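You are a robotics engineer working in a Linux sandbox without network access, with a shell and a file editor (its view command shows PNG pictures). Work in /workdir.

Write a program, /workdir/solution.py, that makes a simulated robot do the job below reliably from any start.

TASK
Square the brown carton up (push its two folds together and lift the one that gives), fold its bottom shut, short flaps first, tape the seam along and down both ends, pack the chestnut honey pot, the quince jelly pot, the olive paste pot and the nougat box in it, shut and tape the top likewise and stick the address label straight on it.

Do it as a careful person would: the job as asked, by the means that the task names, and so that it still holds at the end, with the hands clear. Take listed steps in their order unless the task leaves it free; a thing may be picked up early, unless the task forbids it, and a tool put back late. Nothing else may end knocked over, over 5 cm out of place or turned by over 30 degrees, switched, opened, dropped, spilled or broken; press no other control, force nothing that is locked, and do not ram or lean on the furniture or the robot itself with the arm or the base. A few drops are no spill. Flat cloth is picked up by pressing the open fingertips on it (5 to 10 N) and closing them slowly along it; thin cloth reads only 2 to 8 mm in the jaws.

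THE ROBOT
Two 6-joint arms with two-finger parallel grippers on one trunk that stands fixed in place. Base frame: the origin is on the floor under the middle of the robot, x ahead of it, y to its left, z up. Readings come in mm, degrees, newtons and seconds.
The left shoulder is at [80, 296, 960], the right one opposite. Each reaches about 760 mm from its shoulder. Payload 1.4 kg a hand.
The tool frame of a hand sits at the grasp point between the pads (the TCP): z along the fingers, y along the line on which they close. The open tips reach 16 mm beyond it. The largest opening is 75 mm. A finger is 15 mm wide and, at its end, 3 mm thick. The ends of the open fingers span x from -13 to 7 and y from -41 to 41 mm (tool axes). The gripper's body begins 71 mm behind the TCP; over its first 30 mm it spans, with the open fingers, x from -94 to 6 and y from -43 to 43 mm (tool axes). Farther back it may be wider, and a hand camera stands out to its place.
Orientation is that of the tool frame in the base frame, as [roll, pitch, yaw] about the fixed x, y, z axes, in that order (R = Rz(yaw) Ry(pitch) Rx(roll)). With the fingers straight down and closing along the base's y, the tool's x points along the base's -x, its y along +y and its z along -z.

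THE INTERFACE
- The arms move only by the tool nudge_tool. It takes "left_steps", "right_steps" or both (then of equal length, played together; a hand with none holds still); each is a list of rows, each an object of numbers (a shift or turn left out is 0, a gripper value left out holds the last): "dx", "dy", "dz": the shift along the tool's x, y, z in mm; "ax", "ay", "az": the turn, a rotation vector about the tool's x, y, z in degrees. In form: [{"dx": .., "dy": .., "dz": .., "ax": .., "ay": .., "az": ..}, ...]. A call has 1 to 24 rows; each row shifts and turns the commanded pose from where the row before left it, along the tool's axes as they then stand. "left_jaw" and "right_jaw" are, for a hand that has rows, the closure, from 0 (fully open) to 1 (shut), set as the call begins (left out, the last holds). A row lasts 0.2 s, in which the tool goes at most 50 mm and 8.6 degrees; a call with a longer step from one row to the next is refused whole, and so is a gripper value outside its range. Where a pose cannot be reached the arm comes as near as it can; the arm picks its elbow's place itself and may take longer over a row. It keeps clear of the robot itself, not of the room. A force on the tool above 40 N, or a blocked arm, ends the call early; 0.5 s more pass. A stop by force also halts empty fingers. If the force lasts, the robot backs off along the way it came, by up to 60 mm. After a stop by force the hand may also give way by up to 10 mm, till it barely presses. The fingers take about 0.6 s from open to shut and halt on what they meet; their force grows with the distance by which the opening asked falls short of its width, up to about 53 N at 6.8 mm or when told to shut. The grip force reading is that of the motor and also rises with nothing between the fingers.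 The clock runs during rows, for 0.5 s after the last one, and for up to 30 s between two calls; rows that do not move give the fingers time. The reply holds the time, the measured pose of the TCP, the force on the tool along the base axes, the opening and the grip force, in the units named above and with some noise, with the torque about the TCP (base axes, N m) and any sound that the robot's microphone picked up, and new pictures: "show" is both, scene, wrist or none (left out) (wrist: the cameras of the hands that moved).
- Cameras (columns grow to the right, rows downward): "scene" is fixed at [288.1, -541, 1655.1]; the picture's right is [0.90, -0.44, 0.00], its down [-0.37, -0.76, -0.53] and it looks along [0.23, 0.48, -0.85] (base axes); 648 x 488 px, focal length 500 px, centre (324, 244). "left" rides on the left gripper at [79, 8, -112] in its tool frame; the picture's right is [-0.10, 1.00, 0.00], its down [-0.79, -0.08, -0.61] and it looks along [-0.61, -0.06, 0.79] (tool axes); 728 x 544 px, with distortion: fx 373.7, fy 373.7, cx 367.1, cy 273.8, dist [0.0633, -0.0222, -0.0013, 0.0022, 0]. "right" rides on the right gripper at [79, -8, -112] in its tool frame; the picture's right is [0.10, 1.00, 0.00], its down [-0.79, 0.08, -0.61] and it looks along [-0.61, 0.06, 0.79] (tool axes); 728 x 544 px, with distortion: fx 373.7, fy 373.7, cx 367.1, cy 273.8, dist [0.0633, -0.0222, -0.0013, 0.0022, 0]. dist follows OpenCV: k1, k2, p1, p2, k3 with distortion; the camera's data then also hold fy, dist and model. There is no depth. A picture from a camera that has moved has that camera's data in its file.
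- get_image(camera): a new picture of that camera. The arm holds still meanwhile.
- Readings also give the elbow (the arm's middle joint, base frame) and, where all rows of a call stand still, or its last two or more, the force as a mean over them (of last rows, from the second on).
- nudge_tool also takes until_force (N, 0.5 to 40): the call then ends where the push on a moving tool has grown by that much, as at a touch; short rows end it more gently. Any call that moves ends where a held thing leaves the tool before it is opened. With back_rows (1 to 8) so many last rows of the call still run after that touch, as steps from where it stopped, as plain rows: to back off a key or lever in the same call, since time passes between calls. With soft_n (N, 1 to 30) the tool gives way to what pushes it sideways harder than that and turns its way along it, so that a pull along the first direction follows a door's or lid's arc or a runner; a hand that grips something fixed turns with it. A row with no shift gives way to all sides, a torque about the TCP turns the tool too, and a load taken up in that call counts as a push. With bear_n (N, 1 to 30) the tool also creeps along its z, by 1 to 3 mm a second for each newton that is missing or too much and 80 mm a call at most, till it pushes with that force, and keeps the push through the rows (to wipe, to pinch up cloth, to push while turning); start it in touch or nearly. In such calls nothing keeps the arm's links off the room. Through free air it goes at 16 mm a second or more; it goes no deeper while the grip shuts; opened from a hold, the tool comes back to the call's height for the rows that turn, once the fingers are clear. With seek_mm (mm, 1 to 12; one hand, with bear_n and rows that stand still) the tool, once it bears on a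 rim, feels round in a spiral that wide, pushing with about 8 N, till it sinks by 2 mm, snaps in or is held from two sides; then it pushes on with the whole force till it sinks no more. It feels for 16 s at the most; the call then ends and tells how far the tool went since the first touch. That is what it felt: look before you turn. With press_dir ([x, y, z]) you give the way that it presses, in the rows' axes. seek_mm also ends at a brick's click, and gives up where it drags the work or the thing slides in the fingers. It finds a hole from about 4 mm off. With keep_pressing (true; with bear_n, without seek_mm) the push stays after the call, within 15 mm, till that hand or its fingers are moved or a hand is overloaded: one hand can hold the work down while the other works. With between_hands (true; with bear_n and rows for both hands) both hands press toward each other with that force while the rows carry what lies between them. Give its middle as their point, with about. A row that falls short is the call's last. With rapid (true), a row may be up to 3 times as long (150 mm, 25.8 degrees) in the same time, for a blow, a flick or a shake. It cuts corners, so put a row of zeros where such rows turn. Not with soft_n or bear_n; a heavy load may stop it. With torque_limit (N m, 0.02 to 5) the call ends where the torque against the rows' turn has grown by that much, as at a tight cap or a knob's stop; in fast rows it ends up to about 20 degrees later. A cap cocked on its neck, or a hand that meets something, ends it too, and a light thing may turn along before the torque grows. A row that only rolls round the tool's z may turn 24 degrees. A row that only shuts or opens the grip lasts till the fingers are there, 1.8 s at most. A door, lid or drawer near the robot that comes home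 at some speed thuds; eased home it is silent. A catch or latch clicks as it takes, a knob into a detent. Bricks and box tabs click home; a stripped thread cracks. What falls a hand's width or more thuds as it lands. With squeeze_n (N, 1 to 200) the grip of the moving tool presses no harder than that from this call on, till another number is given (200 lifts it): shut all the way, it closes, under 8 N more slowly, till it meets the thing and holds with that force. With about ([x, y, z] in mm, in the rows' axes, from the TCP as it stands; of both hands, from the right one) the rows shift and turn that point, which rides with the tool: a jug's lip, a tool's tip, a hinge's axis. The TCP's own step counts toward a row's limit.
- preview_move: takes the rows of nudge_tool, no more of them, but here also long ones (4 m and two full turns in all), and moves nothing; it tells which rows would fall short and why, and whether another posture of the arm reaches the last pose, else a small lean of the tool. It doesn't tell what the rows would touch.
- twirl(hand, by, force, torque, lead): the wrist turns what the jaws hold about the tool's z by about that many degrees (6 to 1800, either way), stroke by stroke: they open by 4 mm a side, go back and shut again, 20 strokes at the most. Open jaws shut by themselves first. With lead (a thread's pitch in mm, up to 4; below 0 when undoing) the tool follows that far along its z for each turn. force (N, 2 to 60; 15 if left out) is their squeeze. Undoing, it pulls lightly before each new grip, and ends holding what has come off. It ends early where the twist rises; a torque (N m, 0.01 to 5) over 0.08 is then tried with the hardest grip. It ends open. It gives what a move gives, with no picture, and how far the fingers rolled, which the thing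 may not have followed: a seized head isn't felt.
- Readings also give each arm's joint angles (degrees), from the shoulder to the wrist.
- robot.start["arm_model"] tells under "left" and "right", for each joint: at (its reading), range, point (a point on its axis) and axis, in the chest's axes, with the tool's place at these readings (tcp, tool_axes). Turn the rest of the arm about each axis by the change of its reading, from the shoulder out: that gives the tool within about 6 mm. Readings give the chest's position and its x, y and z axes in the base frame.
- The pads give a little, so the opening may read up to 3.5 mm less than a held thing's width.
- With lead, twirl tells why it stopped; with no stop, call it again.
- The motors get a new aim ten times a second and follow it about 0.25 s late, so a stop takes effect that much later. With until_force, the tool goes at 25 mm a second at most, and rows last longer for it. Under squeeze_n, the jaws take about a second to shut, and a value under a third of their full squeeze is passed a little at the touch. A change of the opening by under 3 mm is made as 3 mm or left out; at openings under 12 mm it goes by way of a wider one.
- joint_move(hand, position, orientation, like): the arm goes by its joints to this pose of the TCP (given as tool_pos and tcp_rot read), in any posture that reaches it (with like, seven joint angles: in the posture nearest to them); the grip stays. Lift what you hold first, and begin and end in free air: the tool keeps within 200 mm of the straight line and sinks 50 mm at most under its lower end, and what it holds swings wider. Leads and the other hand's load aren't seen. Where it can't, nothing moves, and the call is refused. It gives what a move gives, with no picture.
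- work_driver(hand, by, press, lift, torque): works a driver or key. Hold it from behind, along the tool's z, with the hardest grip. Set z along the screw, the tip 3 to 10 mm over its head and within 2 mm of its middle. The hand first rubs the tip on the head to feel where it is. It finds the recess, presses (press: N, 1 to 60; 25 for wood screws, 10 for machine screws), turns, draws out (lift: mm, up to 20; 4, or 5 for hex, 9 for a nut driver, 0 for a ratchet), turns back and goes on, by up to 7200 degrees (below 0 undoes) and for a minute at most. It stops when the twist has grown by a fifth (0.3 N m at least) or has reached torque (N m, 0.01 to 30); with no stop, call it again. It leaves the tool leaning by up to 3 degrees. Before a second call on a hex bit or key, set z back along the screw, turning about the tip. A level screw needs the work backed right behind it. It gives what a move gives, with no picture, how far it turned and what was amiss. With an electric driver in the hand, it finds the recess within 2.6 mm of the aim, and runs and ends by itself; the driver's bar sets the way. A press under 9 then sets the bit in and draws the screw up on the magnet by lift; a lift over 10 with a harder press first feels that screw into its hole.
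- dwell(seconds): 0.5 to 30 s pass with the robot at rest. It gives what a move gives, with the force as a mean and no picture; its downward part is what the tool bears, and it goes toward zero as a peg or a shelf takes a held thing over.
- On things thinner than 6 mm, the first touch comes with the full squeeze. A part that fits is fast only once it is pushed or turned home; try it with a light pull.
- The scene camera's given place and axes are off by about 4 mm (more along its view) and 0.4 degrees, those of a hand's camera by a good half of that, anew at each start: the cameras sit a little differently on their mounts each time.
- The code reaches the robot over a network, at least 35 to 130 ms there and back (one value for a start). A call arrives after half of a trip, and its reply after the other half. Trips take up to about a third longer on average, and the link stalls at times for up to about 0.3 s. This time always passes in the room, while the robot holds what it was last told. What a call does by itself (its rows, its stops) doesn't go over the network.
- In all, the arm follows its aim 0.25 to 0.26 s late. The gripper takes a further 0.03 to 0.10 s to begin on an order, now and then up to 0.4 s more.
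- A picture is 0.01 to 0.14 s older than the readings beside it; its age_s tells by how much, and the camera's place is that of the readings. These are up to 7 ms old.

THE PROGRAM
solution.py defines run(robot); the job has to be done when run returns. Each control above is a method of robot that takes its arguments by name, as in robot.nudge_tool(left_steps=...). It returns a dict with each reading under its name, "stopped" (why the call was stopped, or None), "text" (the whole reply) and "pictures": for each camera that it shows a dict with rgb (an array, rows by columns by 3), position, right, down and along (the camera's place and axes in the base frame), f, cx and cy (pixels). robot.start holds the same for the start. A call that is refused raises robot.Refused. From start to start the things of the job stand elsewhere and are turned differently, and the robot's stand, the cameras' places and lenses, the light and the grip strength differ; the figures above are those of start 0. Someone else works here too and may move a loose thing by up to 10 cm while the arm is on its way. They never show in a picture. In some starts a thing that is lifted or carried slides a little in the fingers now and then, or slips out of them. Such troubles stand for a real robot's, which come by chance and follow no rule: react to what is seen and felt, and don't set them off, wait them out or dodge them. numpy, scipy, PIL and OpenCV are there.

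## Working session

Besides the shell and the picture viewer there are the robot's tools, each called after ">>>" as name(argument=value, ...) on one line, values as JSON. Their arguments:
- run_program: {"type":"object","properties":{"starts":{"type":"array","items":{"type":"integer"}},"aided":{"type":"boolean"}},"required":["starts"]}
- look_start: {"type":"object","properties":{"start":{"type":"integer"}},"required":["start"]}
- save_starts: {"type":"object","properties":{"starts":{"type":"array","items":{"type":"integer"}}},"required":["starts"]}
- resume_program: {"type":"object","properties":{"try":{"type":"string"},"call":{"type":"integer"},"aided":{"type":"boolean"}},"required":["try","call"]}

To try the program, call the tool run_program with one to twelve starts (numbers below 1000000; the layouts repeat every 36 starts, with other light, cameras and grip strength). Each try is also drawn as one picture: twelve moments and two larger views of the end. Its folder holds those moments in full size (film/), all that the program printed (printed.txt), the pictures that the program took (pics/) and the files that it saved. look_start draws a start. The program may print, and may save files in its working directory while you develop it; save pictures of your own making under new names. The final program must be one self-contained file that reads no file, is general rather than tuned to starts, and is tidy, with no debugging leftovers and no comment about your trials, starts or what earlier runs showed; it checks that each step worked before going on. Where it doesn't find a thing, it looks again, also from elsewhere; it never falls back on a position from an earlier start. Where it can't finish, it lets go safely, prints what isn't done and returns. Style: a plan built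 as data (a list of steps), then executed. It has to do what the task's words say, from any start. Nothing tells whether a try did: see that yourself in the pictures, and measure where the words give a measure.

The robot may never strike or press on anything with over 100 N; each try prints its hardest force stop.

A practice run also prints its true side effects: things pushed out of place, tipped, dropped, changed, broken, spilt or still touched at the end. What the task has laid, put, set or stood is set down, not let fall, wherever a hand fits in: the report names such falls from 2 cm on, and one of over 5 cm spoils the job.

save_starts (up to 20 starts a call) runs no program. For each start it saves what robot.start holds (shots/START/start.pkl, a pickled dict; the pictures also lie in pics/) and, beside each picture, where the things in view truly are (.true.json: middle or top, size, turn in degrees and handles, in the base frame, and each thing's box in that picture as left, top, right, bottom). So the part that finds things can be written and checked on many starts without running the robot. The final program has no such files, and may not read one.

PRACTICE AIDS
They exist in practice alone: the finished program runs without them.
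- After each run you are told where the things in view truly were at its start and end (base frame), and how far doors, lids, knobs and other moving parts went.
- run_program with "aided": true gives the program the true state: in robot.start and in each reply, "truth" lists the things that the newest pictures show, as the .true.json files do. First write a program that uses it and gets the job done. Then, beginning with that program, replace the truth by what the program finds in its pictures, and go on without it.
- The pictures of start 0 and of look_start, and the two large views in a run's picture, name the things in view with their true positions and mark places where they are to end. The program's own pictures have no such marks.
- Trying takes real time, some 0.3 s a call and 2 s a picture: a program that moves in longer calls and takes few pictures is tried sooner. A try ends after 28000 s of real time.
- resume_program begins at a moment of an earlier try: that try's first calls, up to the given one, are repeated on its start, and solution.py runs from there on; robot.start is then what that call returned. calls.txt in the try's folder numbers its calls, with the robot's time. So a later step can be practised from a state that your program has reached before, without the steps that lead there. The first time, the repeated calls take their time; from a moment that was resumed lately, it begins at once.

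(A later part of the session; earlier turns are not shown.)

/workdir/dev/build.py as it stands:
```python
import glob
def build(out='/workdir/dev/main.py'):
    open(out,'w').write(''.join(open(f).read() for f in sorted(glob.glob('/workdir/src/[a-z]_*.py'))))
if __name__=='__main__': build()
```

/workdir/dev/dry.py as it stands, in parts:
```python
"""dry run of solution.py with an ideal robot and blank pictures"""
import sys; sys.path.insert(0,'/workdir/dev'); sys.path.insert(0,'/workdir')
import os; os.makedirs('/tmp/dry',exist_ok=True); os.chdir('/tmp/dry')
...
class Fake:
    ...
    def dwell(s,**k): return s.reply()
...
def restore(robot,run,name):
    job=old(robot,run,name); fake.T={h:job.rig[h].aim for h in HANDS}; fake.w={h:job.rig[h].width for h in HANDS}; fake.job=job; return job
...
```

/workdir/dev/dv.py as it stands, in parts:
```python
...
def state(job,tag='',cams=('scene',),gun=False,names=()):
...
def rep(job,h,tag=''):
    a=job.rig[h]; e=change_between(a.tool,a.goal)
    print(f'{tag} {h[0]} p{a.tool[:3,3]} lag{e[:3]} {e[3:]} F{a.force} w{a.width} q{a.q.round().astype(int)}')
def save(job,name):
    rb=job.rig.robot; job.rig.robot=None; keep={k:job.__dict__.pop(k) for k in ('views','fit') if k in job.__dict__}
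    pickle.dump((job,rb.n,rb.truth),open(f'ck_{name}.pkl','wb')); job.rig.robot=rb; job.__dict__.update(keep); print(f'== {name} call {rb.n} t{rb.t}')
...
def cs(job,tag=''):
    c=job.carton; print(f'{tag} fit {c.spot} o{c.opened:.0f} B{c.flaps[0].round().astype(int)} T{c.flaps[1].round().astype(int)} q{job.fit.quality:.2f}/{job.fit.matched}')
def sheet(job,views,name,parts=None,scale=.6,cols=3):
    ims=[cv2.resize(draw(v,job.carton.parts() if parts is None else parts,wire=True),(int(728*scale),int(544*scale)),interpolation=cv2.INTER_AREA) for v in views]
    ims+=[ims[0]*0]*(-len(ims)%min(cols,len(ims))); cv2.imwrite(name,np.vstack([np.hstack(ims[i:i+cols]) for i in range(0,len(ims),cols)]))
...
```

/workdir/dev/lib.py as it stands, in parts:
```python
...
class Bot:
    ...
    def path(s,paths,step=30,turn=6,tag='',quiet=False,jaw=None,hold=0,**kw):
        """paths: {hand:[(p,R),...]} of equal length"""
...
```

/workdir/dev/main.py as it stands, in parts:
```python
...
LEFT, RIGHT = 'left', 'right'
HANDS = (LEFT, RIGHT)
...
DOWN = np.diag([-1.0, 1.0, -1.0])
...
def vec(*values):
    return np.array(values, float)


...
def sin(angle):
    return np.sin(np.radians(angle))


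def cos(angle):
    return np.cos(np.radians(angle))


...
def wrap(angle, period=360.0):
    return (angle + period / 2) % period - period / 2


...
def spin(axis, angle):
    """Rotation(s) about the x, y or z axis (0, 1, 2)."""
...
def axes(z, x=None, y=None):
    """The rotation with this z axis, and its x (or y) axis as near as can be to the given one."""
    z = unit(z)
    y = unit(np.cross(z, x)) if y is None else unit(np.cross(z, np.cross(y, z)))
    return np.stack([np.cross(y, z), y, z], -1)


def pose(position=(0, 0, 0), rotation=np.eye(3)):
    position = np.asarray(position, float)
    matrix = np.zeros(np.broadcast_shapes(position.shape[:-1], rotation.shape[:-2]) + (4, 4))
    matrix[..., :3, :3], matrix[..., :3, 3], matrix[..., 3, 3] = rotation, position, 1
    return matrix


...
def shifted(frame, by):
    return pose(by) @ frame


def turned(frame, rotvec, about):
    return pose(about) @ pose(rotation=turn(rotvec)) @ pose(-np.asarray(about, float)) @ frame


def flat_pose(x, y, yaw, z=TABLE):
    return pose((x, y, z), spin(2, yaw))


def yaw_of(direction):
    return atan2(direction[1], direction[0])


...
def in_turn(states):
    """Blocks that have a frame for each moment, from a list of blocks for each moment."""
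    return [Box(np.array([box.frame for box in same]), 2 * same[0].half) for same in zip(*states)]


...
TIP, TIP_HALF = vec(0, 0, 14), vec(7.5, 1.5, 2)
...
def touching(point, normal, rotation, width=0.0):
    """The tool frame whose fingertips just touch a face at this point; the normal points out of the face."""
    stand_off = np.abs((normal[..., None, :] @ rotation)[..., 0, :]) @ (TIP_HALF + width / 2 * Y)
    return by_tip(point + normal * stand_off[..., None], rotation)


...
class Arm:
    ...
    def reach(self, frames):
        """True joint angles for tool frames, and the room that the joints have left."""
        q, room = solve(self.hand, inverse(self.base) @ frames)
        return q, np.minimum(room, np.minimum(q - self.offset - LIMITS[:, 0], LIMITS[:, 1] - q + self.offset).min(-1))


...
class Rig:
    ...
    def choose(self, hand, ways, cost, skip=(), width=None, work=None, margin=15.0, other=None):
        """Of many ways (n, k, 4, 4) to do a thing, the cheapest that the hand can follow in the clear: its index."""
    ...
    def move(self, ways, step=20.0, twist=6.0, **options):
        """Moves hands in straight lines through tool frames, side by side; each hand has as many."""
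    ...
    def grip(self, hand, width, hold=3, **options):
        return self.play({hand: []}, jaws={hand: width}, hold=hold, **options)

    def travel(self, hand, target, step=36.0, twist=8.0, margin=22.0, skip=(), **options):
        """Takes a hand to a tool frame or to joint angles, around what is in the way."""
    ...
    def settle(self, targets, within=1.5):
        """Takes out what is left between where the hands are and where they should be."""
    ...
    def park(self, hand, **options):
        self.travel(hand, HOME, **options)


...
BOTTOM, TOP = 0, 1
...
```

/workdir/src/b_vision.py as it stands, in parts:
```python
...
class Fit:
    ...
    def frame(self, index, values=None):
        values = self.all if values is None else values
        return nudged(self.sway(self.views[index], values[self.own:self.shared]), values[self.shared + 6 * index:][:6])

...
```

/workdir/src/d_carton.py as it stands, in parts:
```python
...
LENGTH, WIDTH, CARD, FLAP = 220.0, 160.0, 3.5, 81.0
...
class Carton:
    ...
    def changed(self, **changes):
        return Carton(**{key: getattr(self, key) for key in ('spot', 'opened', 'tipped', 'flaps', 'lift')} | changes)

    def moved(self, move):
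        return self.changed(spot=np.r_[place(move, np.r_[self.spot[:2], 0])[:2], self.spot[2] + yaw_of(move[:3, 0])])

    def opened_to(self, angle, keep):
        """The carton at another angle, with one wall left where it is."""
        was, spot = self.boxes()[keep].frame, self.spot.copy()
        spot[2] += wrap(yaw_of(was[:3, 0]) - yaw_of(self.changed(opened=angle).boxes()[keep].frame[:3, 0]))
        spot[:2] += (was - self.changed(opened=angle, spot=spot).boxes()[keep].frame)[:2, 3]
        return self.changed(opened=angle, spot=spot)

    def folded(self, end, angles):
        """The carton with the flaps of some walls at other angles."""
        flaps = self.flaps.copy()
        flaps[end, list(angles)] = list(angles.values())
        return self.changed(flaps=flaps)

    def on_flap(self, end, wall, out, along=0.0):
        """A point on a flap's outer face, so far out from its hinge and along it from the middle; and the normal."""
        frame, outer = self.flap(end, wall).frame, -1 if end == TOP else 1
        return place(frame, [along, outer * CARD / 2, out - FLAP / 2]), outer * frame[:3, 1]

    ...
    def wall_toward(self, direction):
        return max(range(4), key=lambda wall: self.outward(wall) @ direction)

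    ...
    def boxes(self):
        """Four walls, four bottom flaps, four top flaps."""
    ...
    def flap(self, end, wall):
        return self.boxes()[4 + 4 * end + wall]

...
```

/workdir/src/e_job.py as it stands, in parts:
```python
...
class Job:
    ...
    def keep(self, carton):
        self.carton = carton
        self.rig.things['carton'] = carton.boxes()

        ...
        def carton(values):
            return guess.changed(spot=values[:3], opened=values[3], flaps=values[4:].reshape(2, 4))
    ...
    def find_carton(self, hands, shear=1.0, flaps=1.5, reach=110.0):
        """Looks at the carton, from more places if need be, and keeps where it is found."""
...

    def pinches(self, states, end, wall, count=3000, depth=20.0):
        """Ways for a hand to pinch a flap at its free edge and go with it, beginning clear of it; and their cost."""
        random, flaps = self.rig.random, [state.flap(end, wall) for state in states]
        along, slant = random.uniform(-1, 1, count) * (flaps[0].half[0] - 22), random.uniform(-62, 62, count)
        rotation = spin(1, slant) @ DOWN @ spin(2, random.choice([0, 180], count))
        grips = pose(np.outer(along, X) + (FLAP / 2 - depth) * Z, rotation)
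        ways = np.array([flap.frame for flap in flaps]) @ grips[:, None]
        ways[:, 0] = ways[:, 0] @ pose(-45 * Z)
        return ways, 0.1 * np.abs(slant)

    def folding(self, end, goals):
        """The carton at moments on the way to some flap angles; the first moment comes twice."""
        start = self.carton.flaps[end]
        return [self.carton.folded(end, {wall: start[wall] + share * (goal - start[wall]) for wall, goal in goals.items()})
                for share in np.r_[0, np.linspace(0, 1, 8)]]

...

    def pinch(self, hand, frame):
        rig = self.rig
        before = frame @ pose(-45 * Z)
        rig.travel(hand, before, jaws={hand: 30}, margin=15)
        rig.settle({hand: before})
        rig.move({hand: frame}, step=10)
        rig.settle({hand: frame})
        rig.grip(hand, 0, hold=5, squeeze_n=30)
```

```bash
cd /workdir; python - <<'EOF'
s=open('src/e_job.py').read()
a=s.index("    def folding("); b=s.index("    def pinch(self, hand, frame)")
s=s[:a]+'''    def folding(self, end, *stages):
        """The carton at moments on its way through stages of flap angles; the first moment comes twice."""
        states = [self.carton] * 2
        for goals in stages:
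            start = states[-1].flaps[end]
            count = int(max(abs(goal - start[wall]) for wall, goal in goals.items()) / 14) + 1
            states += [states[-1].folded(end, {wall: start[wall] + k / count * (goal - start[wall])
                                               for wall, goal in goals.items()}) for k in range(1, count + 1)]
        return states

    def pushes(self, states, end, wall, outs, sideways, toward, width=0.0, count=4000):
        """Ways for a fingertip to follow a flap, beginning clear of it; and their cost.

        The tip slips from outs[0] to outs[1] from the hinge, at a place in the range sideways, counted from
        the flap's middle toward a direction. Of open fingers, the outer one pushes and both end level.
        """
        random, outward = self.rig.random, states[0].outward(wall)
        side = np.cross(Z, outward) * np.sign(np.cross(Z, outward) @ toward)
        angles = np.array([state.flaps[end, wall] for state in states])
        share = (angles - angles[0]) / (angles[-1] - angles[0])
        points, normals = map(np.array, zip(*[state.on_flap(end, wall, out) for state, out
                                              in zip(states, outs[0] + share * (outs[1] - outs[0]))]))
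        points[0] += 12 * normals[0] + 30 * Z
        points[1] += 6 * normals[1]
        points = points + random.uniform(*sideways, (count, 1, 1)) * side
        first = random.uniform(0, 55, count)
        last = np.zeros(count) if width else random.uniform(-25, 55, count)
        lean = (first[:, None] + np.outer(last - first, share))[..., None]
        slant = random.uniform(-55, 55, (count, 1, 1))
        pointing = -(outward * sin(lean) + Z * cos(lean)) * cos(slant) + side * sin(slant)
        if width:
            flip = random.choice([-1, 1], (count, 1, 1))
            rotation = axes(pointing, y=outward * flip)
            points = points - rotation[..., 1] * flip * (width / 2 + TIP_HALF[1])
        else:
            rotation = axes(pointing, random.normal(0, 1, (count, 1, 3)) * (1, 1, 0))
        return touching(points, normals, rotation), 0.2 * np.abs(first - 25) + 0.1 * np.abs(slant.ravel())

    def pick(self, hand, states, offers, width=0.0, skip=(), other=None):
        """The best of the ways on offer, while the carton goes through its states."""
        work = in_turn([state.boxes() for state in states])
        way = offers[0][self.rig.choose(hand, *offers, ('carton', *skip), width, work, other=other)]
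        print(hand, self.rig.chosen, way[1, :3, 3], way[1, :3, 2] * 100, way[-1, :3, 2] * 100)
        return way

    def follow(self, ways, widths, outcome):
        """Takes hands to the beginnings of their ways and along them together."""
        rig = self.rig
        for hand, way in ways.items():
            rig.travel(hand, way[0], jaws={hand: widths[hand]}, margin=15)
        rig.settle({hand: way[0] for hand, way in ways.items()})
        rig.move({hand: way[1:] for hand, way in ways.items()}, step=7, twist=4)
        rig.settle({hand: way[-1] for hand, way in ways.items()})
        self.keep(outcome)

    def give_way(self, hand, way, outcome):
        """Takes a hand back along its way."""
        self.rig.move({hand: [shifted(frame, 8 * Z) for frame in way[:0:-2]] + [way[0]]}, step=14)
        self.keep(outcome)

'''+s[b:]
open('src/e_job.py','w').write(s)
EOF
python dev/build.py
cat > solution.py <<'EOF'
import sys; sys.path.insert(0,'/workdir/dev')
from dv import *
def run(robot):
    job=restore(robot,'049_start5','locked'); rig=job.rig; end=BOTTOM; SEAM=spin(2,122.)@X; FAR=np.cross(SEAM,Z)
    c=job.carton; L,R,N,F=(c.wall_toward(d) for d in (SEAM,-SEAM,-FAR,FAR)); A,B=F,N
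    states=job.folding(end,{L:100,R:55},{R:96})
    rig.things['sweep']=[c.folded(end,{A:a}).flap(end,A) for a in (20,40,60,80)]
    wr=job.pick(RIGHT,states,job.pushes(states,end,R,(73,72),(22,50),c.outward(B),75),75,('other',)); del rig.things['sweep']
    wl=job.pick(LEFT,states,job.pushes(states,end,L,(70,42),(-45,45),FAR),other=rig[RIGHT].reach(wr)[0])
    job.follow({RIGHT:wr,LEFT:wl},{RIGHT:75,LEFT:0},states[-1]); rep(job,LEFT); rep(job,RIGHT); state(job,'shorts')
    rig.move({LEFT:rig[LEFT].goal@pose(-40*Z)}); job.keep(job.carton.folded(end,{L:95})); state(job,'held'); save(job,'shorts')
    states=job.folding(end,{A:90})
    wl=job.pick(LEFT,states,job.pushes(states,end,A,(70,58),(30,90),SEAM))
    job.follow({LEFT:wl},{LEFT:0},states[-1]); rep(job,LEFT); rep(job,RIGHT); state(job,'A')
    rig.move({RIGHT:rig[RIGHT].goal@pose(-40*Z)}); job.keep(job.carton.folded(end,{L:90,R:90})); state(job,'A alone'); save(job,'longA')
    states=job.folding(end,{B:90})
    wr=job.pick(RIGHT,states,job.pushes(states,end,B,(70,58),(-60,30),SEAM))
    job.follow({RIGHT:wr},{RIGHT:0},states[-1]); rep(job,LEFT); rep(job,RIGHT); state(job,'B')
    rig.robot.dwell(seconds=3)
    rig.move({RIGHT:[shifted(f,8*Z) for f in wr[-2:-6:-1]],LEFT:[shifted(f,8*Z) for f in wl[-2:-6:-1]]},step=10); job.keep(job.carton.folded(end,{A:54,B:54}))
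    rig.move({h:shifted(rig[h].goal,25*Z) for h in HANDS}); state(job,'roof')
    job.find_carton([LEFT,RIGHT],shear=2,flaps=5); cs(job); state(job); save(job,'roof'); sheet(job,job.views,'b.png')
EOF
python dev/dry.py 2>&1 | tail -20 | cut -c1-300
```

```text
right [18.3 15.8  3.1] [ 360.  -201.1  992.9] [ 20.7  35.6 -91.1] [ 28.1   7.4 -95.7]
left [15.4 16.2  1.3] [312.4 -22.4 982.2] [  5.9 -32.9 -94.3] [ 17.5 -77.  -61.4]
== shorts call 217 t0
left [24.8 17.9  5.6] [449.8 -18.1 981.3] [ -0.  -73.3 -68. ] [ 37.  -61.  -70.1]
== longA call 223 t0
right [26.  19.   0.2] [ 285.8 -177.2  984.2] [ 39.   15.2 -90.8] [ 62.5  23.  -74.6]
 fit [ 383.9 -140.7 -161.6] o86 B[54 90 54 90] T[-1  7 -4  1] q1.00/100
== roof call 236 t0
DRY OK 0.8
```

>>> resume_program(try="049_start5", call=210, aided=true)

```text
start 5: the program crashed; ended at 390 s after 46 calls; force stops 0; side effects: none; picture: runs/050_start5/film.png
truly, at the start (base frame, mm): brown carton middle [368.0, -72.0, 722.0], turned -85.0 degrees; chestnut honey pot middle [424.0, 147.0, 753.0], turned -100.0 degrees; brown carton inside top [324.0, -76.0, 803.0], turned -85.0 degrees; quince jelly pot middle [435.0, 317.0, 753.0], turned -91.0 degrees; olive paste pot middle [496.0, 233.0, 753.0], turned 62.0 degrees; nougat box middle [328.0, 273.0, 755.0], turned -130.0 degrees; address label middle [591.0, 113.0, 795.0], turned -116.0 degrees; brown carton left bottom flap middle [279.0, -49.0, 728.0], turned to 0.0 degrees (shut 90.0, open 0.0); brown carton front bottom flap middle [277.0, -79.0, 722.0], turned to 0.0 degrees (shut 90.0, open 0.0); brown carton left wall middle [366.0, -42.0, 728.0], turned to 2.0 degrees (shut 90.0, open 0.0); brown carton left top flap middle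 [453.0, -35.0, 728.0], turned to 0.0 degrees (shut 90.0, open 0.0); brown carton back bottom flap middle [290.0, -239.0, 731.0], turned to 0.0 degrees (shut 90.0, open 0.0); brown carton front top flap middle [459.0, -65.0, 722.0], turned to 0.0 degrees (shut 90.0, open 0.0); brown carton back wall middle [381.0, -232.0, 731.0], turned to 178.0 degrees (shut 90.0, open 0.0); brown carton right bottom flap middle [296.0, -269.0, 725.0], turned to -0.0 degrees (shut 90.0, open 0.0); brown carton right wall middle [383.0, -262.0, 725.0], turned to 2.0 degrees (shut 90.0, open 0.0)
truly, at the end (base frame, mm): brown carton middle [547.0, -151.0, 851.0], turned 104.0 degrees; chestnut honey pot middle [423.0, 150.0, 753.0], turned -101.0 degrees; brown carton inside top [468.0, -171.0, 896.0], turned 104.0 degrees; quince jelly pot middle [435.0, 317.0, 753.0], turned -91.0 degrees; olive paste pot middle [496.0, 233.0, 753.0], turned 62.0 degrees; nougat box middle [328.0, 273.0, 755.0], turned -130.0 degrees; address label middle [601.0, 128.0, 795.0], turned -119.0 degrees; brown carton back bottom flap middle [386.0, -168.0, 943.0], turned to 1.5 degrees (shut 90.0, open 0.0); brown carton back wall middle [385.0, -168.0, 851.0], turned to 98.0 degrees (shut 90.0, open 0.0); brown carton left bottom flap middle [490.0, -252.0, 935.0], turned to 24.3 degrees (shut 90.0, open 0.0); brown carton right bottom flap middle [440.0, -53.0, 939.0], turned to 2.9 degrees (shut 90.0, open 0.0); brown carton front bottom flap middle [548.0, -151.0, 943.0], turned to -1.2 degrees (shut 90.0, open 0.0); brown carton left wall middle [492.0, -268.0, 851.0], turned to 82.0 degrees (shut 90.0, open 0.0); brown carton right wall middle [440.0, -51.0, 851.0], turned to 82.0 degrees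 (shut 90.0, open 0.0); brown carton back top flap middle [382.0, -168.0, 760.0], turned to -3.2 degrees (shut 90.0, open 0.0); brown carton left top flap middle [491.0, -262.0, 764.0], turned to 8.7 degrees (shut 90.0, open 0.0)
truly, parts that move: brown carton left bottom flap turns from 90 (shut) to 0 (open) degrees: 0 at the start, 0 to 53 on the way, 24.3 at the end; brown carton front bottom flap turns from 90 (shut) to 0 (open) degrees: 0 at the start, -8.6 to 1.3 on the way, -1.2 at the end; brown carton left wall turns from 90 (shut) to 0 (open) degrees: 2 at the start, 2 to 83.9 on the way, 82 at the end; brown carton left top flap turns from 90 (shut) to 0 (open) degrees: 0 at the start, 0 to 8.7 on the way, 8.7 at the end; brown carton back bottom flap turns from 90 (shut) to 0 (open) degrees: 0 at the start, -1.4 to 1.6 on the way, 1.5 at the end; brown carton front top flap turns from 90 (shut) to 0 (open) degrees: 0 at the start, -0.2 to 0.2 on the way, 0.2 at the end; brown carton back wall turns from 90 (shut) to 0 (open) degrees: 178 at the start, 96.1 to 178 on the way, 98 at the end; brown carton right bottom flap turns from 90 (shut) to 0 (open) degrees: -0 at the start, -0 to 5.4 on the way, 2.9 at the end
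right [18.3 15.8  3.1] [ 360.  -201.1  992.9] [ 20.7  35.6 -91.1] [ 28.1   7.4 -95.7]
left [15.4 16.2  1.3] [312.4 -22.4 982.2] [  5.9 -32.9 -94.3] [ 17.5 -77.  -61.4]
 l p[323.5 -67.  905.3] lag[ 2.8 -4.6  1. ] [-0.9 -1.   0.4] F[-3.1  3.5  0.8] w0.0 q[ 40  19 117  -1  61  39]
 r p[ 350.1 -144.7  909.5] lag[ 0.1  0.9 -0.7] [ 0.3 -0.1 -0.6] F[-3.  -3.3 -0.7] w74.9 q[ 30   7 113  45  94  15]
shorts #218 | bB-1 fB-1 lB24 rB2 C[470, -157, 851] y113 t90 lw83 bT-3 rT1
held #220 | bB-1 fB-1 lB24 rB2 C[470, -157, 851] y113 t90 lw82 bT-3 rT1
== shorts call 220 t334.1
left [24.8 17.9  5.6] [449.8 -18.1 981.3] [ -0.  -73.3 -68. ] [ 37.  -61.  -70.1]
 l p[374.1 -42.5 916.2] lag[ 2.8 -2.1  2.5] [-0.6 -0.6  0.8] F[ 3.3 -1.8 -0.3] w0.0 q[ 36  18 115   5  74  65]
 r p[ 350.1 -144.3  909.5] lag[ 0.1  0.5 -0.7] [ 0.2 -0.1 -0.4] F[-3.6 -2.6 -0.9] w74.9 q[ 30   7 113  45  94  15]
A #227 | bB-1 fB-1 lB24 rB2 C[470, -157, 851] y113 t90 lw82 bT-3 rT1
A alone #229 | bB-1 fB-1 lB24 rB2 C[469, -157, 851] y113 t90 lw82 bT-3 rT1
== longA call 229 t346.7
right [26.  19.   0.2] [ 285.8 -177.2  984.2] [ 39.   15.2 -90.8] [ 62.5  23.  -74.6]
 l p[375.1 -42.6 916.5] lag[ 1.8 -2.   2.2] [-0.6 -0.3  0.7] F[ 2.7 -0.4 -1.2] w0.0 q[ 36  18 115   5  74  64]
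 r p[ 354.8 -154.4  919.9] lag[2.7 1.5 3.3] [-0.2 -1.2  0.3] F[1.  1.3 1.3] w0.0 q[ 37 -13 139  14 100 -28]
B #234 | bB2 fB-1 lB24 rB3 C[542, -150, 851] y103 t90 lw82 bT-3 rT1
roof #238 | bB2 fB-1 lB24 rB3 C[547, -151, 851] y104 t90 lw82 bT-3 rT1
Traceback (most recent call last):
  File "solution.py", line 22, in run
    job.find_carton([LEFT,RIGHT],shear=2,flaps=5); cs(job); state(job); save(job,'roof'); sheet(job,job.views,'b.png')
    ~~~~~~~~~~~~~~~^^^^^^^^^^^^^^^^^^^^^^^^^^^^^^
  File "/workdir/dev/main.py", line 1113, in find_carton
    raise Trouble('the carton is not to be seen as it should be')
main.Trouble: the carton is not to be seen as it should be
```

```bash
cd /workdir; cat > solution.py <<'EOF'
import sys; sys.path.insert(0,'/workdir/dev')
from dv import *
def run(robot):
    job=restore(robot,'049_start5','standing'); rig=job.rig; end=BOTTOM; SEAM=spin(2,122.)@X; FAR=np.cross(SEAM,Z)
    c=job.carton; L,R,N,F=(c.wall_toward(d) for d in (SEAM,-SEAM,-FAR,FAR)); A,B=F,N
    sq=c.opened_to(90+.5*(90-c.opened),L); bent=sq.folded(end,{R:48}); there=bent.changed(opened=90)
    there=there.moved(turned(np.eye(4),Z*wrap(122-yaw_of(there.outward(L))),there.frame[:3,3])); there=there.moved(pose(np.r_[vec(420,-120)-there.frame[:2,3],0]))
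    states=[c,c,sq]+[sq.folded(end,{R:a}) for a in (12,24,36,48)]+[there,there.folded(end,{R:28})]
    w=job.pick(RIGHT,states,job.pinches(states,end,R),20)
    job.pinch(RIGHT,w[1]); rig.move({RIGHT:w[2:]},step=6,twist=3); job.keep(states[-1]); state(job,'locked')
    job.find_carton([LEFT],shear=3,flaps=3,reach=30); cs(job); save(job,'locked')
    states=job.folding(end,{L:100})
    wl=job.pick(LEFT,states,job.pushes(states,end,L,(70,42),(-45,45),FAR))
    rig.travel(LEFT,wl[0],jaws={LEFT:0},margin=15); rig.settle({LEFT:wl[0]})
    for k in (slice(1,3),slice(3,4),slice(4,6),slice(6,None)): rig.move({LEFT:wl[k]},step=7,twist=4); print(rig[LEFT].force,rig[RIGHT].force,end=''); state(job)
    rig.settle({LEFT:wl[-1]}); job.keep(states[-1]); rep(job,LEFT)
    rig.grip(RIGHT,30,hold=4); rig.move({RIGHT:rig[RIGHT].goal@pose(-50*Z)})
    job.find_carton([RIGHT],shear=2,flaps=4,reach=30); cs(job); state(job); save(job,'shortL')
    c=job.carton; states=job.folding(end,{R:96})
    rig.things['sweep']=[c.folded(end,{A:a}).flap(end,A) for a in (20,40,60,80)]
    wr=job.pick(RIGHT,states,job.pushes(states,end,R,(71,72),(22,50),c.outward(B),75),75); del rig.things['sweep']
    job.follow({RIGHT:wr},{RIGHT:75},states[-1]); rep(job,LEFT); rep(job,RIGHT); state(job,'shorts')
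    rig.move({LEFT:rig[LEFT].goal@pose(-40*Z)}); job.keep(job.carton.folded(end,{L:95})); state(job,'held'); save(job,'shorts')
    states=job.folding(end,{A:90})
    wl=job.pick(LEFT,states,job.pushes(states,end,A,(70,58),(30,90),SEAM))
    rig.travel(LEFT,wl[0],jaws={LEFT:0},margin=15); rig.settle({LEFT:wl[0]})
    for k in (slice(1,3),slice(3,4),slice(4,6),slice(6,None)): rig.move({LEFT:wl[k]},step=7,twist=4); print(rig[LEFT].force,rig[RIGHT].force,end=''); state(job)
    rig.settle({LEFT:wl[-1]}); job.keep(states[-1]); rep(job,LEFT); rep(job,RIGHT); state(job,'A')
    rig.move({RIGHT:rig[RIGHT].goal@pose(-40*Z)}); job.keep(job.carton.folded(end,{L:90,R:90})); state(job,'A alone'); save(job,'longA')
EOF
python dev/dry.py 2>&1 | tail -20 | cut -c1-300
```

```text
[0 0 0] [0 0 0][0 0 0] [0 0 0][0 0 0] [0 0 0][0 0 0] [0 0 0] fit [ 420. -120. -148.] o90 B[  0  28   0 100] T[ 0  4 -5  1] q1.00/100
== shortL call 211 t0
 WHY right reach 669 of 4000 per pt [ 693  772  840  930 1018 1087 1178]
  clear per pt [669 669 634 523 274  10   0]
  gaps [41.7 14.9  4.9 -4.4 -5.8 -6.6 -6.6] z [ 58.2  39.3 -71.2] [ 59.5  37.2 -71.2] [(-7, 'work', 6, 'pt', 5, 'ball', 44), (6, 'other', [6, 51, 50]), (20, 'work', 5, 'pt', 2, 'ball', 36)]
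Traceback (most recent call last):
  File "/workdir/dev/dry.py", line 36, in <module>
    import solution; t=time.time(); solution.run(fake); print('DRY OK',round(time.time()-t,1))
                                    ~~~~~~~~~~~~^^^^^^
  File "/workdir/solution.py", line 21, in run
    wr=job.pick(RIGHT,states,job.pushes(states,end,R,(71,72),(22,50),c.outward(B),75),75); del rig.things['sweep']
  File "/workdir/dev/main.py", line 1166, in pick
    way = offers[0][self.rig.choose(hand, *offers, ('carton', *skip), width, work, other=other)]
                    ~~~~~~~~~~~~~~~^^^^^^^^^^^^^^^^^^^^^^^^^^^^^^^^^^^^^^^^^^^^^^^^^^^^^^^^^^^^
  File "/workdir/dev/dv.py", line 97, in _c
    try: return _choose(s,*a,**k)
                ~~~~~~~^^^^^^^^^^
  File "/workdir/dev/main.py", line 656, in choose
    raise Trouble(f'the {hand} hand has no room at {ways[0, 0, :3, 3].round()}')
main.Trouble: the right hand has no room at [ 438. -177. 1013.]
```

```bash
cd /workdir; python - <<'EOF'
s=open('src/e_job.py').read()
s=s.replace('''        slant = random.uniform(-55, 55, (count, 1, 1))
''','''        slant = random.uniform(-50, 50, (count, 1, 1)) + random.uniform(-25, 25, (count, 1, 1)) * (1 - share[:, None])
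''').replace("0.1 * np.abs(slant.ravel())","0.1 * np.abs(slant[:, -1, 0])")
open('src/e_job.py','w').write(s)
EOF
python dev/build.py; python dev/dry.py 2>&1 | tail -20 | cut -c1-300
```

```text
right [14.  11.2 12.6] [ 463.  -222.2  959.5] [ 23.1   3.8 -97.2] [ 44.  -26.3 -85.8]
 fit [ 420. -120. -148.] o90 B[ 0 28  0  1] T[ 0  4 -5  1] q1.00/100
== locked call 196 t0
left [34.4 17.5  0.9] [322.9 -30.6 981. ] [ 38.1 -29.2 -87.8] [ 34.8 -40.4 -84.6]
[0 0 0] [0 0 0][0 0 0] [0 0 0][0 0 0] [0 0 0][0 0 0] [0 0 0] fit [ 420. -120. -148.] o90 B[  0  28   0 100] T[ 0  4 -5  1] q1.00/100
== shortL call 211 t0
right [38.7 13.   8.1] [ 416.2 -189.5  986.5] [ 35.5  60.3 -71.4] [ 29.   18.1 -94. ]
== shorts call 216 t0
left [18.5 16.6  2.9] [464.8   0.  982.4] [ 10.1 -65.  -75.4] [-16.7 -45.  -87.7]
[0 0 0] [0 0 0][0 0 0] [0 0 0][0 0 0] [0 0 0][0 0 0] [0 0 0]== longA call 228 t0
DRY OK 1.6
```

>>> resume_program(try="049_start5", call=186, aided=true)

```text
start 5: the program ran to its end; ended at 366 s after 63 calls; force stops 0; side effects: pacco left bottom is still touched; pacco front bottom is still touched; picture: runs/051_start5/film.png
truly, at the start (base frame, mm): brown carton middle [368.0, -72.0, 722.0], turned -85.0 degrees; chestnut honey pot middle [424.0, 147.0, 753.0], turned -100.0 degrees; brown carton inside top [324.0, -76.0, 803.0], turned -85.0 degrees; quince jelly pot middle [435.0, 317.0, 753.0], turned -91.0 degrees; olive paste pot middle [496.0, 233.0, 753.0], turned 62.0 degrees; nougat box middle [328.0, 273.0, 755.0], turned -130.0 degrees; address label middle [591.0, 113.0, 795.0], turned -116.0 degrees; brown carton left bottom flap middle [279.0, -49.0, 728.0], turned to 0.0 degrees (shut 90.0, open 0.0); brown carton front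 bottom flap middle [277.0, -79.0, 722.0], turned to 0.0 degrees (shut 90.0, open 0.0); brown carton left wall middle [366.0, -42.0, 728.0], turned to 2.0 degrees (shut 90.0, open 0.0); brown carton left top flap middle [453.0, -35.0, 728.0], turned to 0.0 degrees (shut 90.0, open 0.0); brown carton back bottom flap middle [290.0, -239.0, 731.0], turned to 0.0 degrees (shut 90.0, open 0.0); brown carton front top flap middle [459.0, -65.0, 722.0], turned to 0.0 degrees (shut 90.0, open 0.0); brown carton back wall middle [381.0, -232.0, 731.0], turned to 178.0 degrees (shut 90.0, open 0.0); brown carton right bottom flap middle [296.0, -269.0, 725.0], turned to -0.0 degrees (shut 90.0, open 0.0); brown carton right wall middle [383.0, -262.0, 725.0], turned to 2.0 degrees (shut 90.0, open 0.0)
truly, at the end (base frame, mm): brown carton middle [429.0, -123.0, 851.0], turned 166.0 degrees; chestnut honey pot middle [423.0, 150.0, 753.0], turned -101.0 degrees; brown carton inside top [410.0, -202.0, 896.0], turned 166.0 degrees; quince jelly pot middle [435.0, 317.0, 753.0], turned -91.0 degrees; olive paste pot middle [496.0, 233.0, 753.0], turned 62.0 degrees; address label middle [601.0, 128.0, 795.0], turned -119.0 degrees; brown carton front bottom flap middle [429.0, -122.0, 943.0], turned to -1.0 degrees (shut 90.0, open 0.0); brown carton left bottom flap middle [477.0, -217.0, 911.0], turned to 71.8 degrees (shut 90.0, open 0.0); brown carton back bottom flap middle [382.0, -281.0, 943.0], turned to -1.4 degrees (shut 90.0, open 0.0); brown carton right bottom flap middle [303.0, -176.0, 938.0], turned to 8.4 degrees (shut 90.0, open 0.0); brown carton back wall middle [382.0, -280.0, 851.0], turned to 92.8 degrees (shut 90.0, open 0.0); brown carton left wall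 middle [514.0, -228.0, 851.0], turned to 87.2 degrees (shut 90.0, open 0.0); brown carton right wall middle [297.0, -174.0, 851.0], turned to 87.2 degrees (shut 90.0, open 0.0); brown carton front top flap middle [429.0, -122.0, 760.0], turned to -0.9 degrees (shut 90.0, open 0.0); brown carton back top flap middle [382.0, -280.0, 760.0], turned to -0.7 degrees (shut 90.0, open 0.0); brown carton left top flap middle [508.0, -227.0, 765.0], turned to 8.8 degrees (shut 90.0, open 0.0)
truly, parts that move: brown carton left bottom flap turns from 90 (shut) to 0 (open) degrees: 0 at the start, 0 to 98 on the way, 71.8 at the end; brown carton front bottom flap turns from 90 (shut) to 0 (open) degrees: 0 at the start, -6 to 2.6 on the way, -1 at the end; brown carton left wall turns from 90 (shut) to 0 (open) degrees: 2 at the start, 2 to 87.6 on the way, 87.2 at the end; brown carton left top flap turns from 90 (shut) to 0 (open) degrees: 0 at the start, 0 to 8.8 on the way, 8.8 at the end; brown carton back bottom flap turns from 90 (shut) to 0 (open) degrees: 0 at the start, -1.5 to 0 on the way, -1.4 at the end; brown carton front top flap turns from 90 (shut) to 0 (open) degrees: 0 at the start, -1 to 1.3 on the way, -0.9 at the end; brown carton back wall turns from 90 (shut) to 0 (open) degrees: 178 at the start, 92.4 to 178 on the way, 92.8 at the end; brown carton right bottom flap turns from 90 (shut) to 0 (open) degrees: -0 at the start, -0 to 23.3 on the way, 8.4 at the end
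right [14.  11.2 12.6] [ 463.  -222.2  959.5] [ 23.1   3.8 -97.2] [ 44.  -26.3 -85.8]
locked #196 | bB-1 fB-2 lB28 rB4 C[488, -82, 853] y129 t91 lw83 bT-2 lT9
 fit [ 428.6 -130.2 -139.7] o81 B[-1 28 -1  4] T[ 0  6 -5  2] q0.71/77
== locked call 199 t308.5
left [32.3 17.7  0.9] [312.5 -43.5 981.4] [ 37.8 -29.5 -87.8] [ 34.4 -40.7 -84.6]
[-3.4  4.5 -0.4] [ 0.5 -0.6 -1.7] #204 | bB-1 fB-2 lB28 rB9 C[488, -83, 853] y129 t90 lw83 bT-2 lT9 rT1
[-5.5  5.9  0.3] [ 1.1 -2.9 -2. ] #206 | bB-1 fB-2 lB28 rB14 C[489, -88, 853] y129 t90 lw82 bT-2 lT9 rT1
[-4.5  5.5  8.3] [ 2.3 -4.8 -2.9] #208 | bB-1 fB-2 lB29 rB23 C[491, -97, 854] y130 t90 lw81 bT-1 lT9 rT1
[-6.1 10.4 17.4] [ 3.1 -6.7 -3.5] #210 | bB-2 fB-5 lB30 rB8 C[491, -108, 856] y134 t89 lw78 lT9 rT1
 l p[320.8 -84.9 906.5] lag[33.2 -7.2  0.8] [-1.  -7.6  5.8] F[-9.6 15.  19.7] w0.0 q[ 48  20 106  23  86  85]
 fit [ 455.4 -184.1 -135. ] o82 B[ -1  26  -1 104] T[ 2  8 -2  3] q0.76/187
 #224 | bw97 bB-1 fB-1 lB22 rB8 C[518, -129, 851] y135 t90 rw83 bT-2 fT1 rT1
== shortL call 224 t337.3
right [19.1 12.7 11.1] [ 450.  -243.   986.2] [ 26.3  45.6 -85. ] [ 24.5  18.5 -95.2]
 l p[354.4 -90.3 909.3] lag[-0.4 -1.8 -2. ] [-0.2  0.1  0.3] F[-1.3  2.   2.8] w0.0 q[ 48  21 106  16  93  87]
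 r p[ 424.6 -194.7  909.5] lag[-11.9   7.4  -2.5] [ 2.2  3.3 -0.1] F[ 0.5 -1.5  4.2] w74.9 q[ 16  16 102  45  84 -20]
shorts #231 | bB-1 fB-2 lB94 rB8 C[517, -116, 851] y133 t90 lw88 bT-2 lT9 rT1
held #233 | bB-1 fB-2 lB96 rB8 C[517, -116, 851] y133 t90 lw88 bT-2 lT9 rT1
== shorts call 233 t350.8
left [21.4 19.3  4.1] [459.  -43.3 981.6] [ 25.3 -66.  -70.8] [ 22.  -58.5 -78.1]
[ 6.9 -0.8 -0.3] [ 2.3 -1.1  3.3] #238 | bB-1 fB2 lB97 rB8 C[502, -112, 851] y138 t90 lw88 bT-2 lT9
[ 6.2 -0.8  1. ] [ 0.3 -2.4  3.6] #240 | bB-1 fB3 lB97 rB8 C[486, -109, 851] y143 t90 lw88 bT-2 lT9
[-1.9  4.2 -0.3] [-0.5 -1.9  3.6] #242 | bB-1 fB3 lB98 rB8 C[453, -105, 851] y155 t90 lw88 bT-3 lT9
[1.7 3.7 1.3] [-0.5 -2.1  3.6] #244 | bB-1 fB-0 lB98 rB8 C[442, -109, 851] y160 t90 lw88 bT-1 fT-1
 l p[408.4 -95.8 916.6] lag[ -5.9 -12.2   9.1] [-3.7  0.8 -1.8] F[-0.4  5.8  0.8] w0.0 q[38 32 93 22 72 97]
 r p[ 409.6 -193.6  906.4] lag[3.1 6.3 0.6] [ 1.4 -0.2  0.4] F[-0.6 -2.8  3.5] w74.9 q[ 16  16 102  48  82 -18]
A #247 | bB-1 fB-5 lB98 rB8 C[438, -114, 851] y162 t90 lw88 bT-1 fT-1
A alone #249 | bB-1 fB-1 lB72 rB8 C[429, -123, 851] y166 t90 lw87 bT-1 fT-1 lT9
== longA call 249 t366.1
```

```bash
cd /workdir; python - <<'EOF'
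s=open('src/e_job.py').read()
a=s.index("    def pinches("); b=s.index("    def folding(")
s=s[:a]+'''    def pinches(self, states, end, wall, corner=None, count=3000, depth=20.0):
        """Ways for a hand to pinch a flap and go with it, beginning clear of it; and their cost.

        It is taken at its free edge, or at the corner that lies toward a direction.
        """
        random, flaps = self.rig.random, [state.flap(end, wall) for state in states]
        along, slant = random.uniform(-1, 1, count) * (flaps[0].half[0] - depth), random.uniform(-62, 62, count)
        cost = 0.1 * np.abs(slant)
        if corner is not None:
            sign = np.sign(flaps[0].frame[:3, 0] @ corner)
            along, slant = sign * (flaps[0].half[0] - random.uniform(0.7, 1.2, count) * depth), sign * (60 + slant / 2)
        rotation = spin(1, slant) @ DOWN @ spin(2, random.choice([0, 180], count))
        grips = pose(np.outer(along, X) + (FLAP / 2 - depth) * Z, rotation)
        ways = np.array([flap.frame for flap in flaps]) @ grips[:, None]
        ways[:, 0] = ways[:, 0] @ pose(-(depth + 32) * Z)
        return ways, cost

'''+s[b:]
a=s.index("    def give_way(")
s=s[:a]+'''    def bend(self, hand, states, end, wall, corner=None):
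        """Pinches a flap and takes it through the carton's states; the hand keeps hold."""
        rig, way = self.rig, self.pick(hand, states, self.pinches(states, end, wall, corner), 16)
        rig.travel(hand, way[0], jaws={hand: 32}, margin=15)
        rig.settle({hand: way[0]})
        rig.move({hand: way[1]}, step=10)
        rig.settle({hand: way[1]})
        rig.grip(hand, 0, hold=5, squeeze_n=30)
        rig.move({hand: way[2:-1]}, step=7, twist=3.5, hold=15)
        rig.settle({hand: way[-2]})
        rig.move({hand: way[-1]}, step=7, twist=3.5)
        self.keep(states[-1])

    def let_go(self, hand, width=20.0, back=55.0):
        self.rig.grip(hand, width, hold=4)
        self.rig.move({hand: self.rig[hand].goal @ pose(-back * Z)})
'''
open('src/e_job.py','w').write(s)
s=open('src/d_carton.py').read()
s=s.replace('''    def opened_to(self''','''    def placed(self, middle, wall, direction):
        """The carton with its middle at a place, and a wall facing a direction."""
        here = self.frame[:3, 3] * (1, 1, 0)
        return self.moved(flat_pose(*middle, yaw_of(direction) - yaw_of(self.outward(wall)), 0) @ pose(-here))

    def opened_to(self''')
open('src/d_carton.py','w').write(s)
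EOF
python dev/build.py
cat > solution.py <<'EOF'
import sys; sys.path.insert(0,'/workdir/dev')
from dv import *
def run(robot):
    job=restore(robot,'049_start5','standing'); rig=job.rig; end=BOTTOM; SEAM=spin(2,122.)@X; FAR=np.cross(SEAM,Z)
    c=job.carton; L,R,N,F=(c.wall_toward(d) for d in (SEAM,-SEAM,-FAR,FAR)); A,B=F,N
    for wall in (L,R):
        c=job.carton; sq=c.opened_to(90+.5*(90-c.opened),(wall+2)%4); there=sq.folded(end,{wall:48}).changed(opened=90).placed((420,-120),L,SEAM)
        states=[c,c,sq]+[sq.folded(end,{wall:a}) for a in (12,24,36,48)]+[there,there.folded(end,{wall:27})]
        job.bend(RIGHT,states,end,wall); state(job,'bent')
        if wall==L: job.let_go(RIGHT); job.find_carton([RIGHT],shear=4,flaps=3); cs(job)
    job.find_carton([LEFT],shear=3,flaps=3,reach=30); cs(job); save(job,'locked')
    states=job.folding(end,{L:100})
    wl=job.pick(LEFT,states,job.pushes(states,end,L,(68,58),(-45,45),FAR))
    job.follow({LEFT:wl},{LEFT:0},states[-1]); rep(job,LEFT); job.let_go(RIGHT)
    job.find_carton([RIGHT],shear=2,flaps=4,reach=30); cs(job); state(job); save(job,'shortL')
    c=job.carton; states=job.folding(end,{R:96})
    rig.things['sweep']=[c.folded(end,{A:a}).flap(end,A) for a in (20,40,60,80)]
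    wr=job.pick(RIGHT,states,job.pushes(states,end,R,(71,72),(22,50),c.outward(B),75),75); del rig.things['sweep']
    job.follow({RIGHT:wr},{RIGHT:75},states[-1]); rep(job,LEFT); rep(job,RIGHT); state(job,'shorts')
    rig.move({LEFT:rig[LEFT].goal@pose(-40*Z)}); job.keep(job.carton.folded(end,{L:95})); state(job,'held'); save(job,'shorts')
    job.bend(LEFT,job.folding(end,{A:70})+[job.carton.folded(end,{A:42})],end,A,SEAM); rep(job,LEFT); state(job,'A')
    rig.move({RIGHT:rig[RIGHT].goal@pose(-40*Z)}); job.keep(job.carton.folded(end,{L:86,R:86})); rig.park(RIGHT); job.let_go(LEFT)
    job.find_carton([LEFT],shear=2,flaps=4); cs(job); state(job,'A alone'); save(job,'longA')
    job.bend(LEFT,job.folding(end,{B:70})+[job.carton.folded(end,{B:42})],end,B,SEAM); rep(job,LEFT); job.let_go(LEFT)
    job.find_carton([LEFT],shear=2,flaps=4); cs(job); state(job,'roof'); save(job,'roof')
EOF
python dev/dry.py 2>&1 | tail -20 | cut -c1-300
```

```text
right [15.4  9.2 18.8] [337.3 -33.  959.5] [ 25.5   8.1 -96.3] [ -0.6  51.2 -85.9]
 fit [ 420. -120. -148.] o90 B[ 0  1  0 27] T[ 0  4 -5  1] q1.00/100
right [14.4  9.2 18.6] [ 441.6 -237.3  959.5] [ 21.   11.6 -97.1] [ 43.7 -24.7 -86.5]
 fit [ 420. -120. -148.] o90 B[ 0 27  0 27] T[ 0  4 -5  1] q1.00/100
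== locked call 209 t0
left [42.5 17.   1.4] [340.7 -54.6 975.5] [ 45.6 -31.7 -83.2] [ 38.2 -56.5 -73.2]
 fit [ 420. -120. -148.] o90 B[  0  27   0 100] T[ 0  4 -5  1] q1.00/100
== shortL call 217 t0
right [29.   4.4 33.9] [ 396.4 -201.4  987.5] [ 29.6  51.1 -80.7] [ 14.6   9.1 -98.5]
== shorts call 222 t0
left [14.5  8.5 21.6] [440.8   2.  963. ] [ 49.8 -80.3 -32.7] [ 68.6 -68.5 -24.3]
 fit [ 420. -120. -148.] o90 B[42 86  0 86] T[ 0  4 -5  1] q1.00/100
== longA call 237 t0
left [18.1  8.9 21.1] [301.3 -84.5 963. ] [ 51.  -81.4 -27.7] [ 35.2 -91.3 -20.6]
 fit [ 420. -120. -148.] o90 B[42 86 42 86] T[ 0  4 -5  1] q1.00/100
== roof call 249 t0
DRY OK 5.3
```

>>> resume_program(try="049_start5", call=186, aided=true)

```text
start 5: the program ran to its end; ended at 439 s after 87 calls; force stops 0; side effects: none; picture: runs/052_start5/film.png
truly, at the start (base frame, mm): brown carton middle [368.0, -72.0, 722.0], turned -85.0 degrees; chestnut honey pot middle [424.0, 147.0, 753.0], turned -100.0 degrees; brown carton inside top [324.0, -76.0, 803.0], turned -85.0 degrees; quince jelly pot middle [435.0, 317.0, 753.0], turned -91.0 degrees; olive paste pot middle [496.0, 233.0, 753.0], turned 62.0 degrees; nougat box middle [328.0, 273.0, 755.0], turned -130.0 degrees; address label middle [591.0, 113.0, 795.0], turned -116.0 degrees; brown carton left bottom flap middle [279.0, -49.0, 728.0], turned to 0.0 degrees (shut 90.0, open 0.0); brown carton front bottom flap middle [277.0, -79.0, 722.0], turned to 0.0 degrees (shut 90.0, open 0.0); brown carton left wall middle [366.0, -42.0, 728.0], turned to 2.0 degrees (shut 90.0, open 0.0); brown carton left top flap middle [453.0, -35.0, 728.0], turned to 0.0 degrees (shut 90.0, open 0.0); brown carton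 back bottom flap middle [290.0, -239.0, 731.0], turned to 0.0 degrees (shut 90.0, open 0.0); brown carton front top flap middle [459.0, -65.0, 722.0], turned to 0.0 degrees (shut 90.0, open 0.0); brown carton back wall middle [381.0, -232.0, 731.0], turned to 178.0 degrees (shut 90.0, open 0.0); brown carton right bottom flap middle [296.0, -269.0, 725.0], turned to -0.0 degrees (shut 90.0, open 0.0); brown carton right wall middle [383.0, -262.0, 725.0], turned to 2.0 degrees (shut 90.0, open 0.0)
truly, at the end (base frame, mm): brown carton middle [470.0, -77.0, 851.0], turned 124.0 degrees; chestnut honey pot middle [423.0, 150.0, 753.0], turned -101.0 degrees; brown carton inside top [402.0, -123.0, 896.0], turned 124.0 degrees; quince jelly pot middle [435.0, 317.0, 753.0], turned -91.0 degrees; olive paste pot middle [496.0, 233.0, 753.0], turned 62.0 degrees; nougat box middle [328.0, 273.0, 755.0], turned -130.0 degrees; address label middle [601.0, 128.0, 795.0], turned -119.0 degrees; brown carton right bottom flap middle [362.0, -64.0, 901.0], turned to 86.3 degrees (shut 90.0, open 0.0); brown carton front bottom flap middle [453.0, -89.0, 937.0], turned to 29.7 degrees (shut 90.0, open 0.0); brown carton right wall middle [339.0, -31.0, 851.0], turned to 89.6 degrees (shut 90.0, open 0.0); brown carton back bottom flap middle [354.0, -155.0, 935.0], turned to 36.8 degrees (shut 90.0, open 0.0); brown carton left bottom flap middle [442.0, -182.0, 902.0], turned to 85.4 degrees (shut 90.0, open 0.0); brown carton back wall middle [334.0, -169.0, 851.0], turned to 90.4 degrees (shut 90.0, open 0.0); brown carton right top flap middle [339.0, -31.0, 764.0], turned to 0.7 degrees (shut 90.0, open 0.0); brown carton left wall middle [465.0, -216.0, 851.0], turned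 to 89.6 degrees (shut 90.0, open 0.0); brown carton front top flap middle [470.0, -78.0, 760.0], turned to 0.5 degrees (shut 90.0, open 0.0)
truly, parts that move: brown carton left bottom flap turns from 90 (shut) to 0 (open) degrees: 0 at the start, -0.6 to 93.4 on the way, 85.4 at the end; brown carton front bottom flap turns from 90 (shut) to 0 (open) degrees: 0 at the start, -3.2 to 69.3 on the way, 29.7 at the end; brown carton left wall turns from 90 (shut) to 0 (open) degrees: 2 at the start, 2 to 89.6 on the way, 89.6 at the end; brown carton left top flap turns from 90 (shut) to 0 (open) degrees: 0 at the start, 0 to 8.7 on the way, 8.7 at the end; brown carton back bottom flap turns from 90 (shut) to 0 (open) degrees: 0 at the start, -6.2 to 69 on the way, 36.8 at the end; brown carton front top flap turns from 90 (shut) to 0 (open) degrees: 0 at the start, -0.2 to 1.3 on the way, 0.5 at the end; brown carton back wall turns from 90 (shut) to 0 (open) degrees: 178 at the start, 90.4 to 178 on the way, 90.4 at the end; brown carton right bottom flap turns from 90 (shut) to 0 (open) degrees: -0 at the start, -0 to 101 on the way, 86.3 at the end
right [15.4  9.2 18.8] [337.3 -33.  959.5] [ 25.5   8.1 -96.3] [ -0.6  51.2 -85.9]
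bent #198 | bB-2 fB1 lB0 rB28 C[504, -63, 851] y129 t90 lw83 bT-2 rT1
 fit [ 435.3 -115.9 -140.8] o83 B[ 1 -1 -1 27] T[ 0  7 -3  1] q0.97/102
right [14.5  9.2 19. ] [ 482.  -207.6  959.5] [ 24.4  16.8 -95.5] [ 48.1 -21.1 -85.1]
bent #214 | bB-2 fB-2 lB27 rB25 C[487, -83, 852] y128 t90 lw84 bT-4 lT9
 fit [ 421.9 -127.5 -141.6] o83 B[ 0 27 -1 24] T[ 0  8 -3  2] q0.77/60
== locked call 217 t339.7
left [42.4 16.9  1.4] [324.9 -59.1 976.4] [ 45.4 -32.  -83.2] [ 37.8 -56.7 -73.2]
 l p[353.1 -95.1 911.8] lag[-17.3  13.9 -23.8] [ 5.3  4.1 -1.2] F[0.5 4.3 8.6] w0.0 q[ 45  21 111   4  82  69]
 fit [ 410.6 -130.2 -143.4] o86 B[  0  25  -1 100] T[ 1  8 -4  1] q0.97/85
 #229 | bB-2 fB-2 lB24 rB99 C[477, -82, 852] y126 t90 lw88 bT-3 rT1
== shortL call 229 t356.6
right [15.8  0.9 45. ] [ 395.5 -204.2  991.1] [ 15.8  48.  -86.3] [ 24.1  15.6 -95.8]
 l p[345.4 -88.9 900.3] lag[ -9.6   7.7 -12.2] [ 3.   2.1 -1. ] F[ 1.  -0.6  3.9] w0.0 q[ 45  21 112   6  83  69]
 r p[ 369.2 -152.2  910.1] lag[-0.9  6.  -2.2] [ 1.5  0.7 -0.4] F[-1.2 -2.6  2.5] w74.9 q[ 27  10 109  45  89  -6]
shorts #235 | bB-2 fB-1 lB93 rB101 C[476, -80, 851] y126 t90 lw88 bT-3 lT9 rT1
held #237 | bB-2 fB-1 lB93 rB94 C[476, -79, 851] y126 t90 lw88 bT-3 lT9 rT1
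== shorts call 237 t369.2
left [12.3  6.4 34. ] [421.   -6.6 963. ] [ 57.4 -77.6 -26.2] [ 71.6 -67.  -19.5]
 l p[387.9 -29.1 947. ] lag[-0.1 -2.2  0.4] [-0.5  0.6 -0.3] F[-0.4  0.4 -1.1] w2.9 q[ 51  13 141 -52  98 -42]
A #249 | bB-1 fB42 lB93 rB93 C[479, -74, 851] y127 t90 lw88 bT-5 lT9 rT1
 fit [ 404.9 -127.1 -143.8] o88 B[36 86 -1 86] T[ 1  8 -3  1] q0.94/132
A alone #257 | bB-1 fB36 lB88 rB83 C[479, -74, 851] y127 t90 lw88 bT-5 rT1
== longA call 257 t406.9
left [22.4  9.2 18.6] [279.7 -96.7 963. ] [ 55.  -73.7 -39.2] [ 33.2 -89.7 -29.1]
 l p[312.1 -72.7 950.2] lag[ 1.7  0.9 -2.9] [ 1.1 -0.4  0.5] F[ 0.7 -0.9  0. ] w3.1 q[ 42  10 137 -39  63  37]
 fit [ 398.  -125.2 -146. ] o89 B[37 86 40 86] T[ 2  5 -3  1] q0.90/114
roof #273 | bB37 fB30 lB85 rB86 C[470, -77, 851] y124 t90 lw90 fT0 rT1
== roof call 273 t438.3
```

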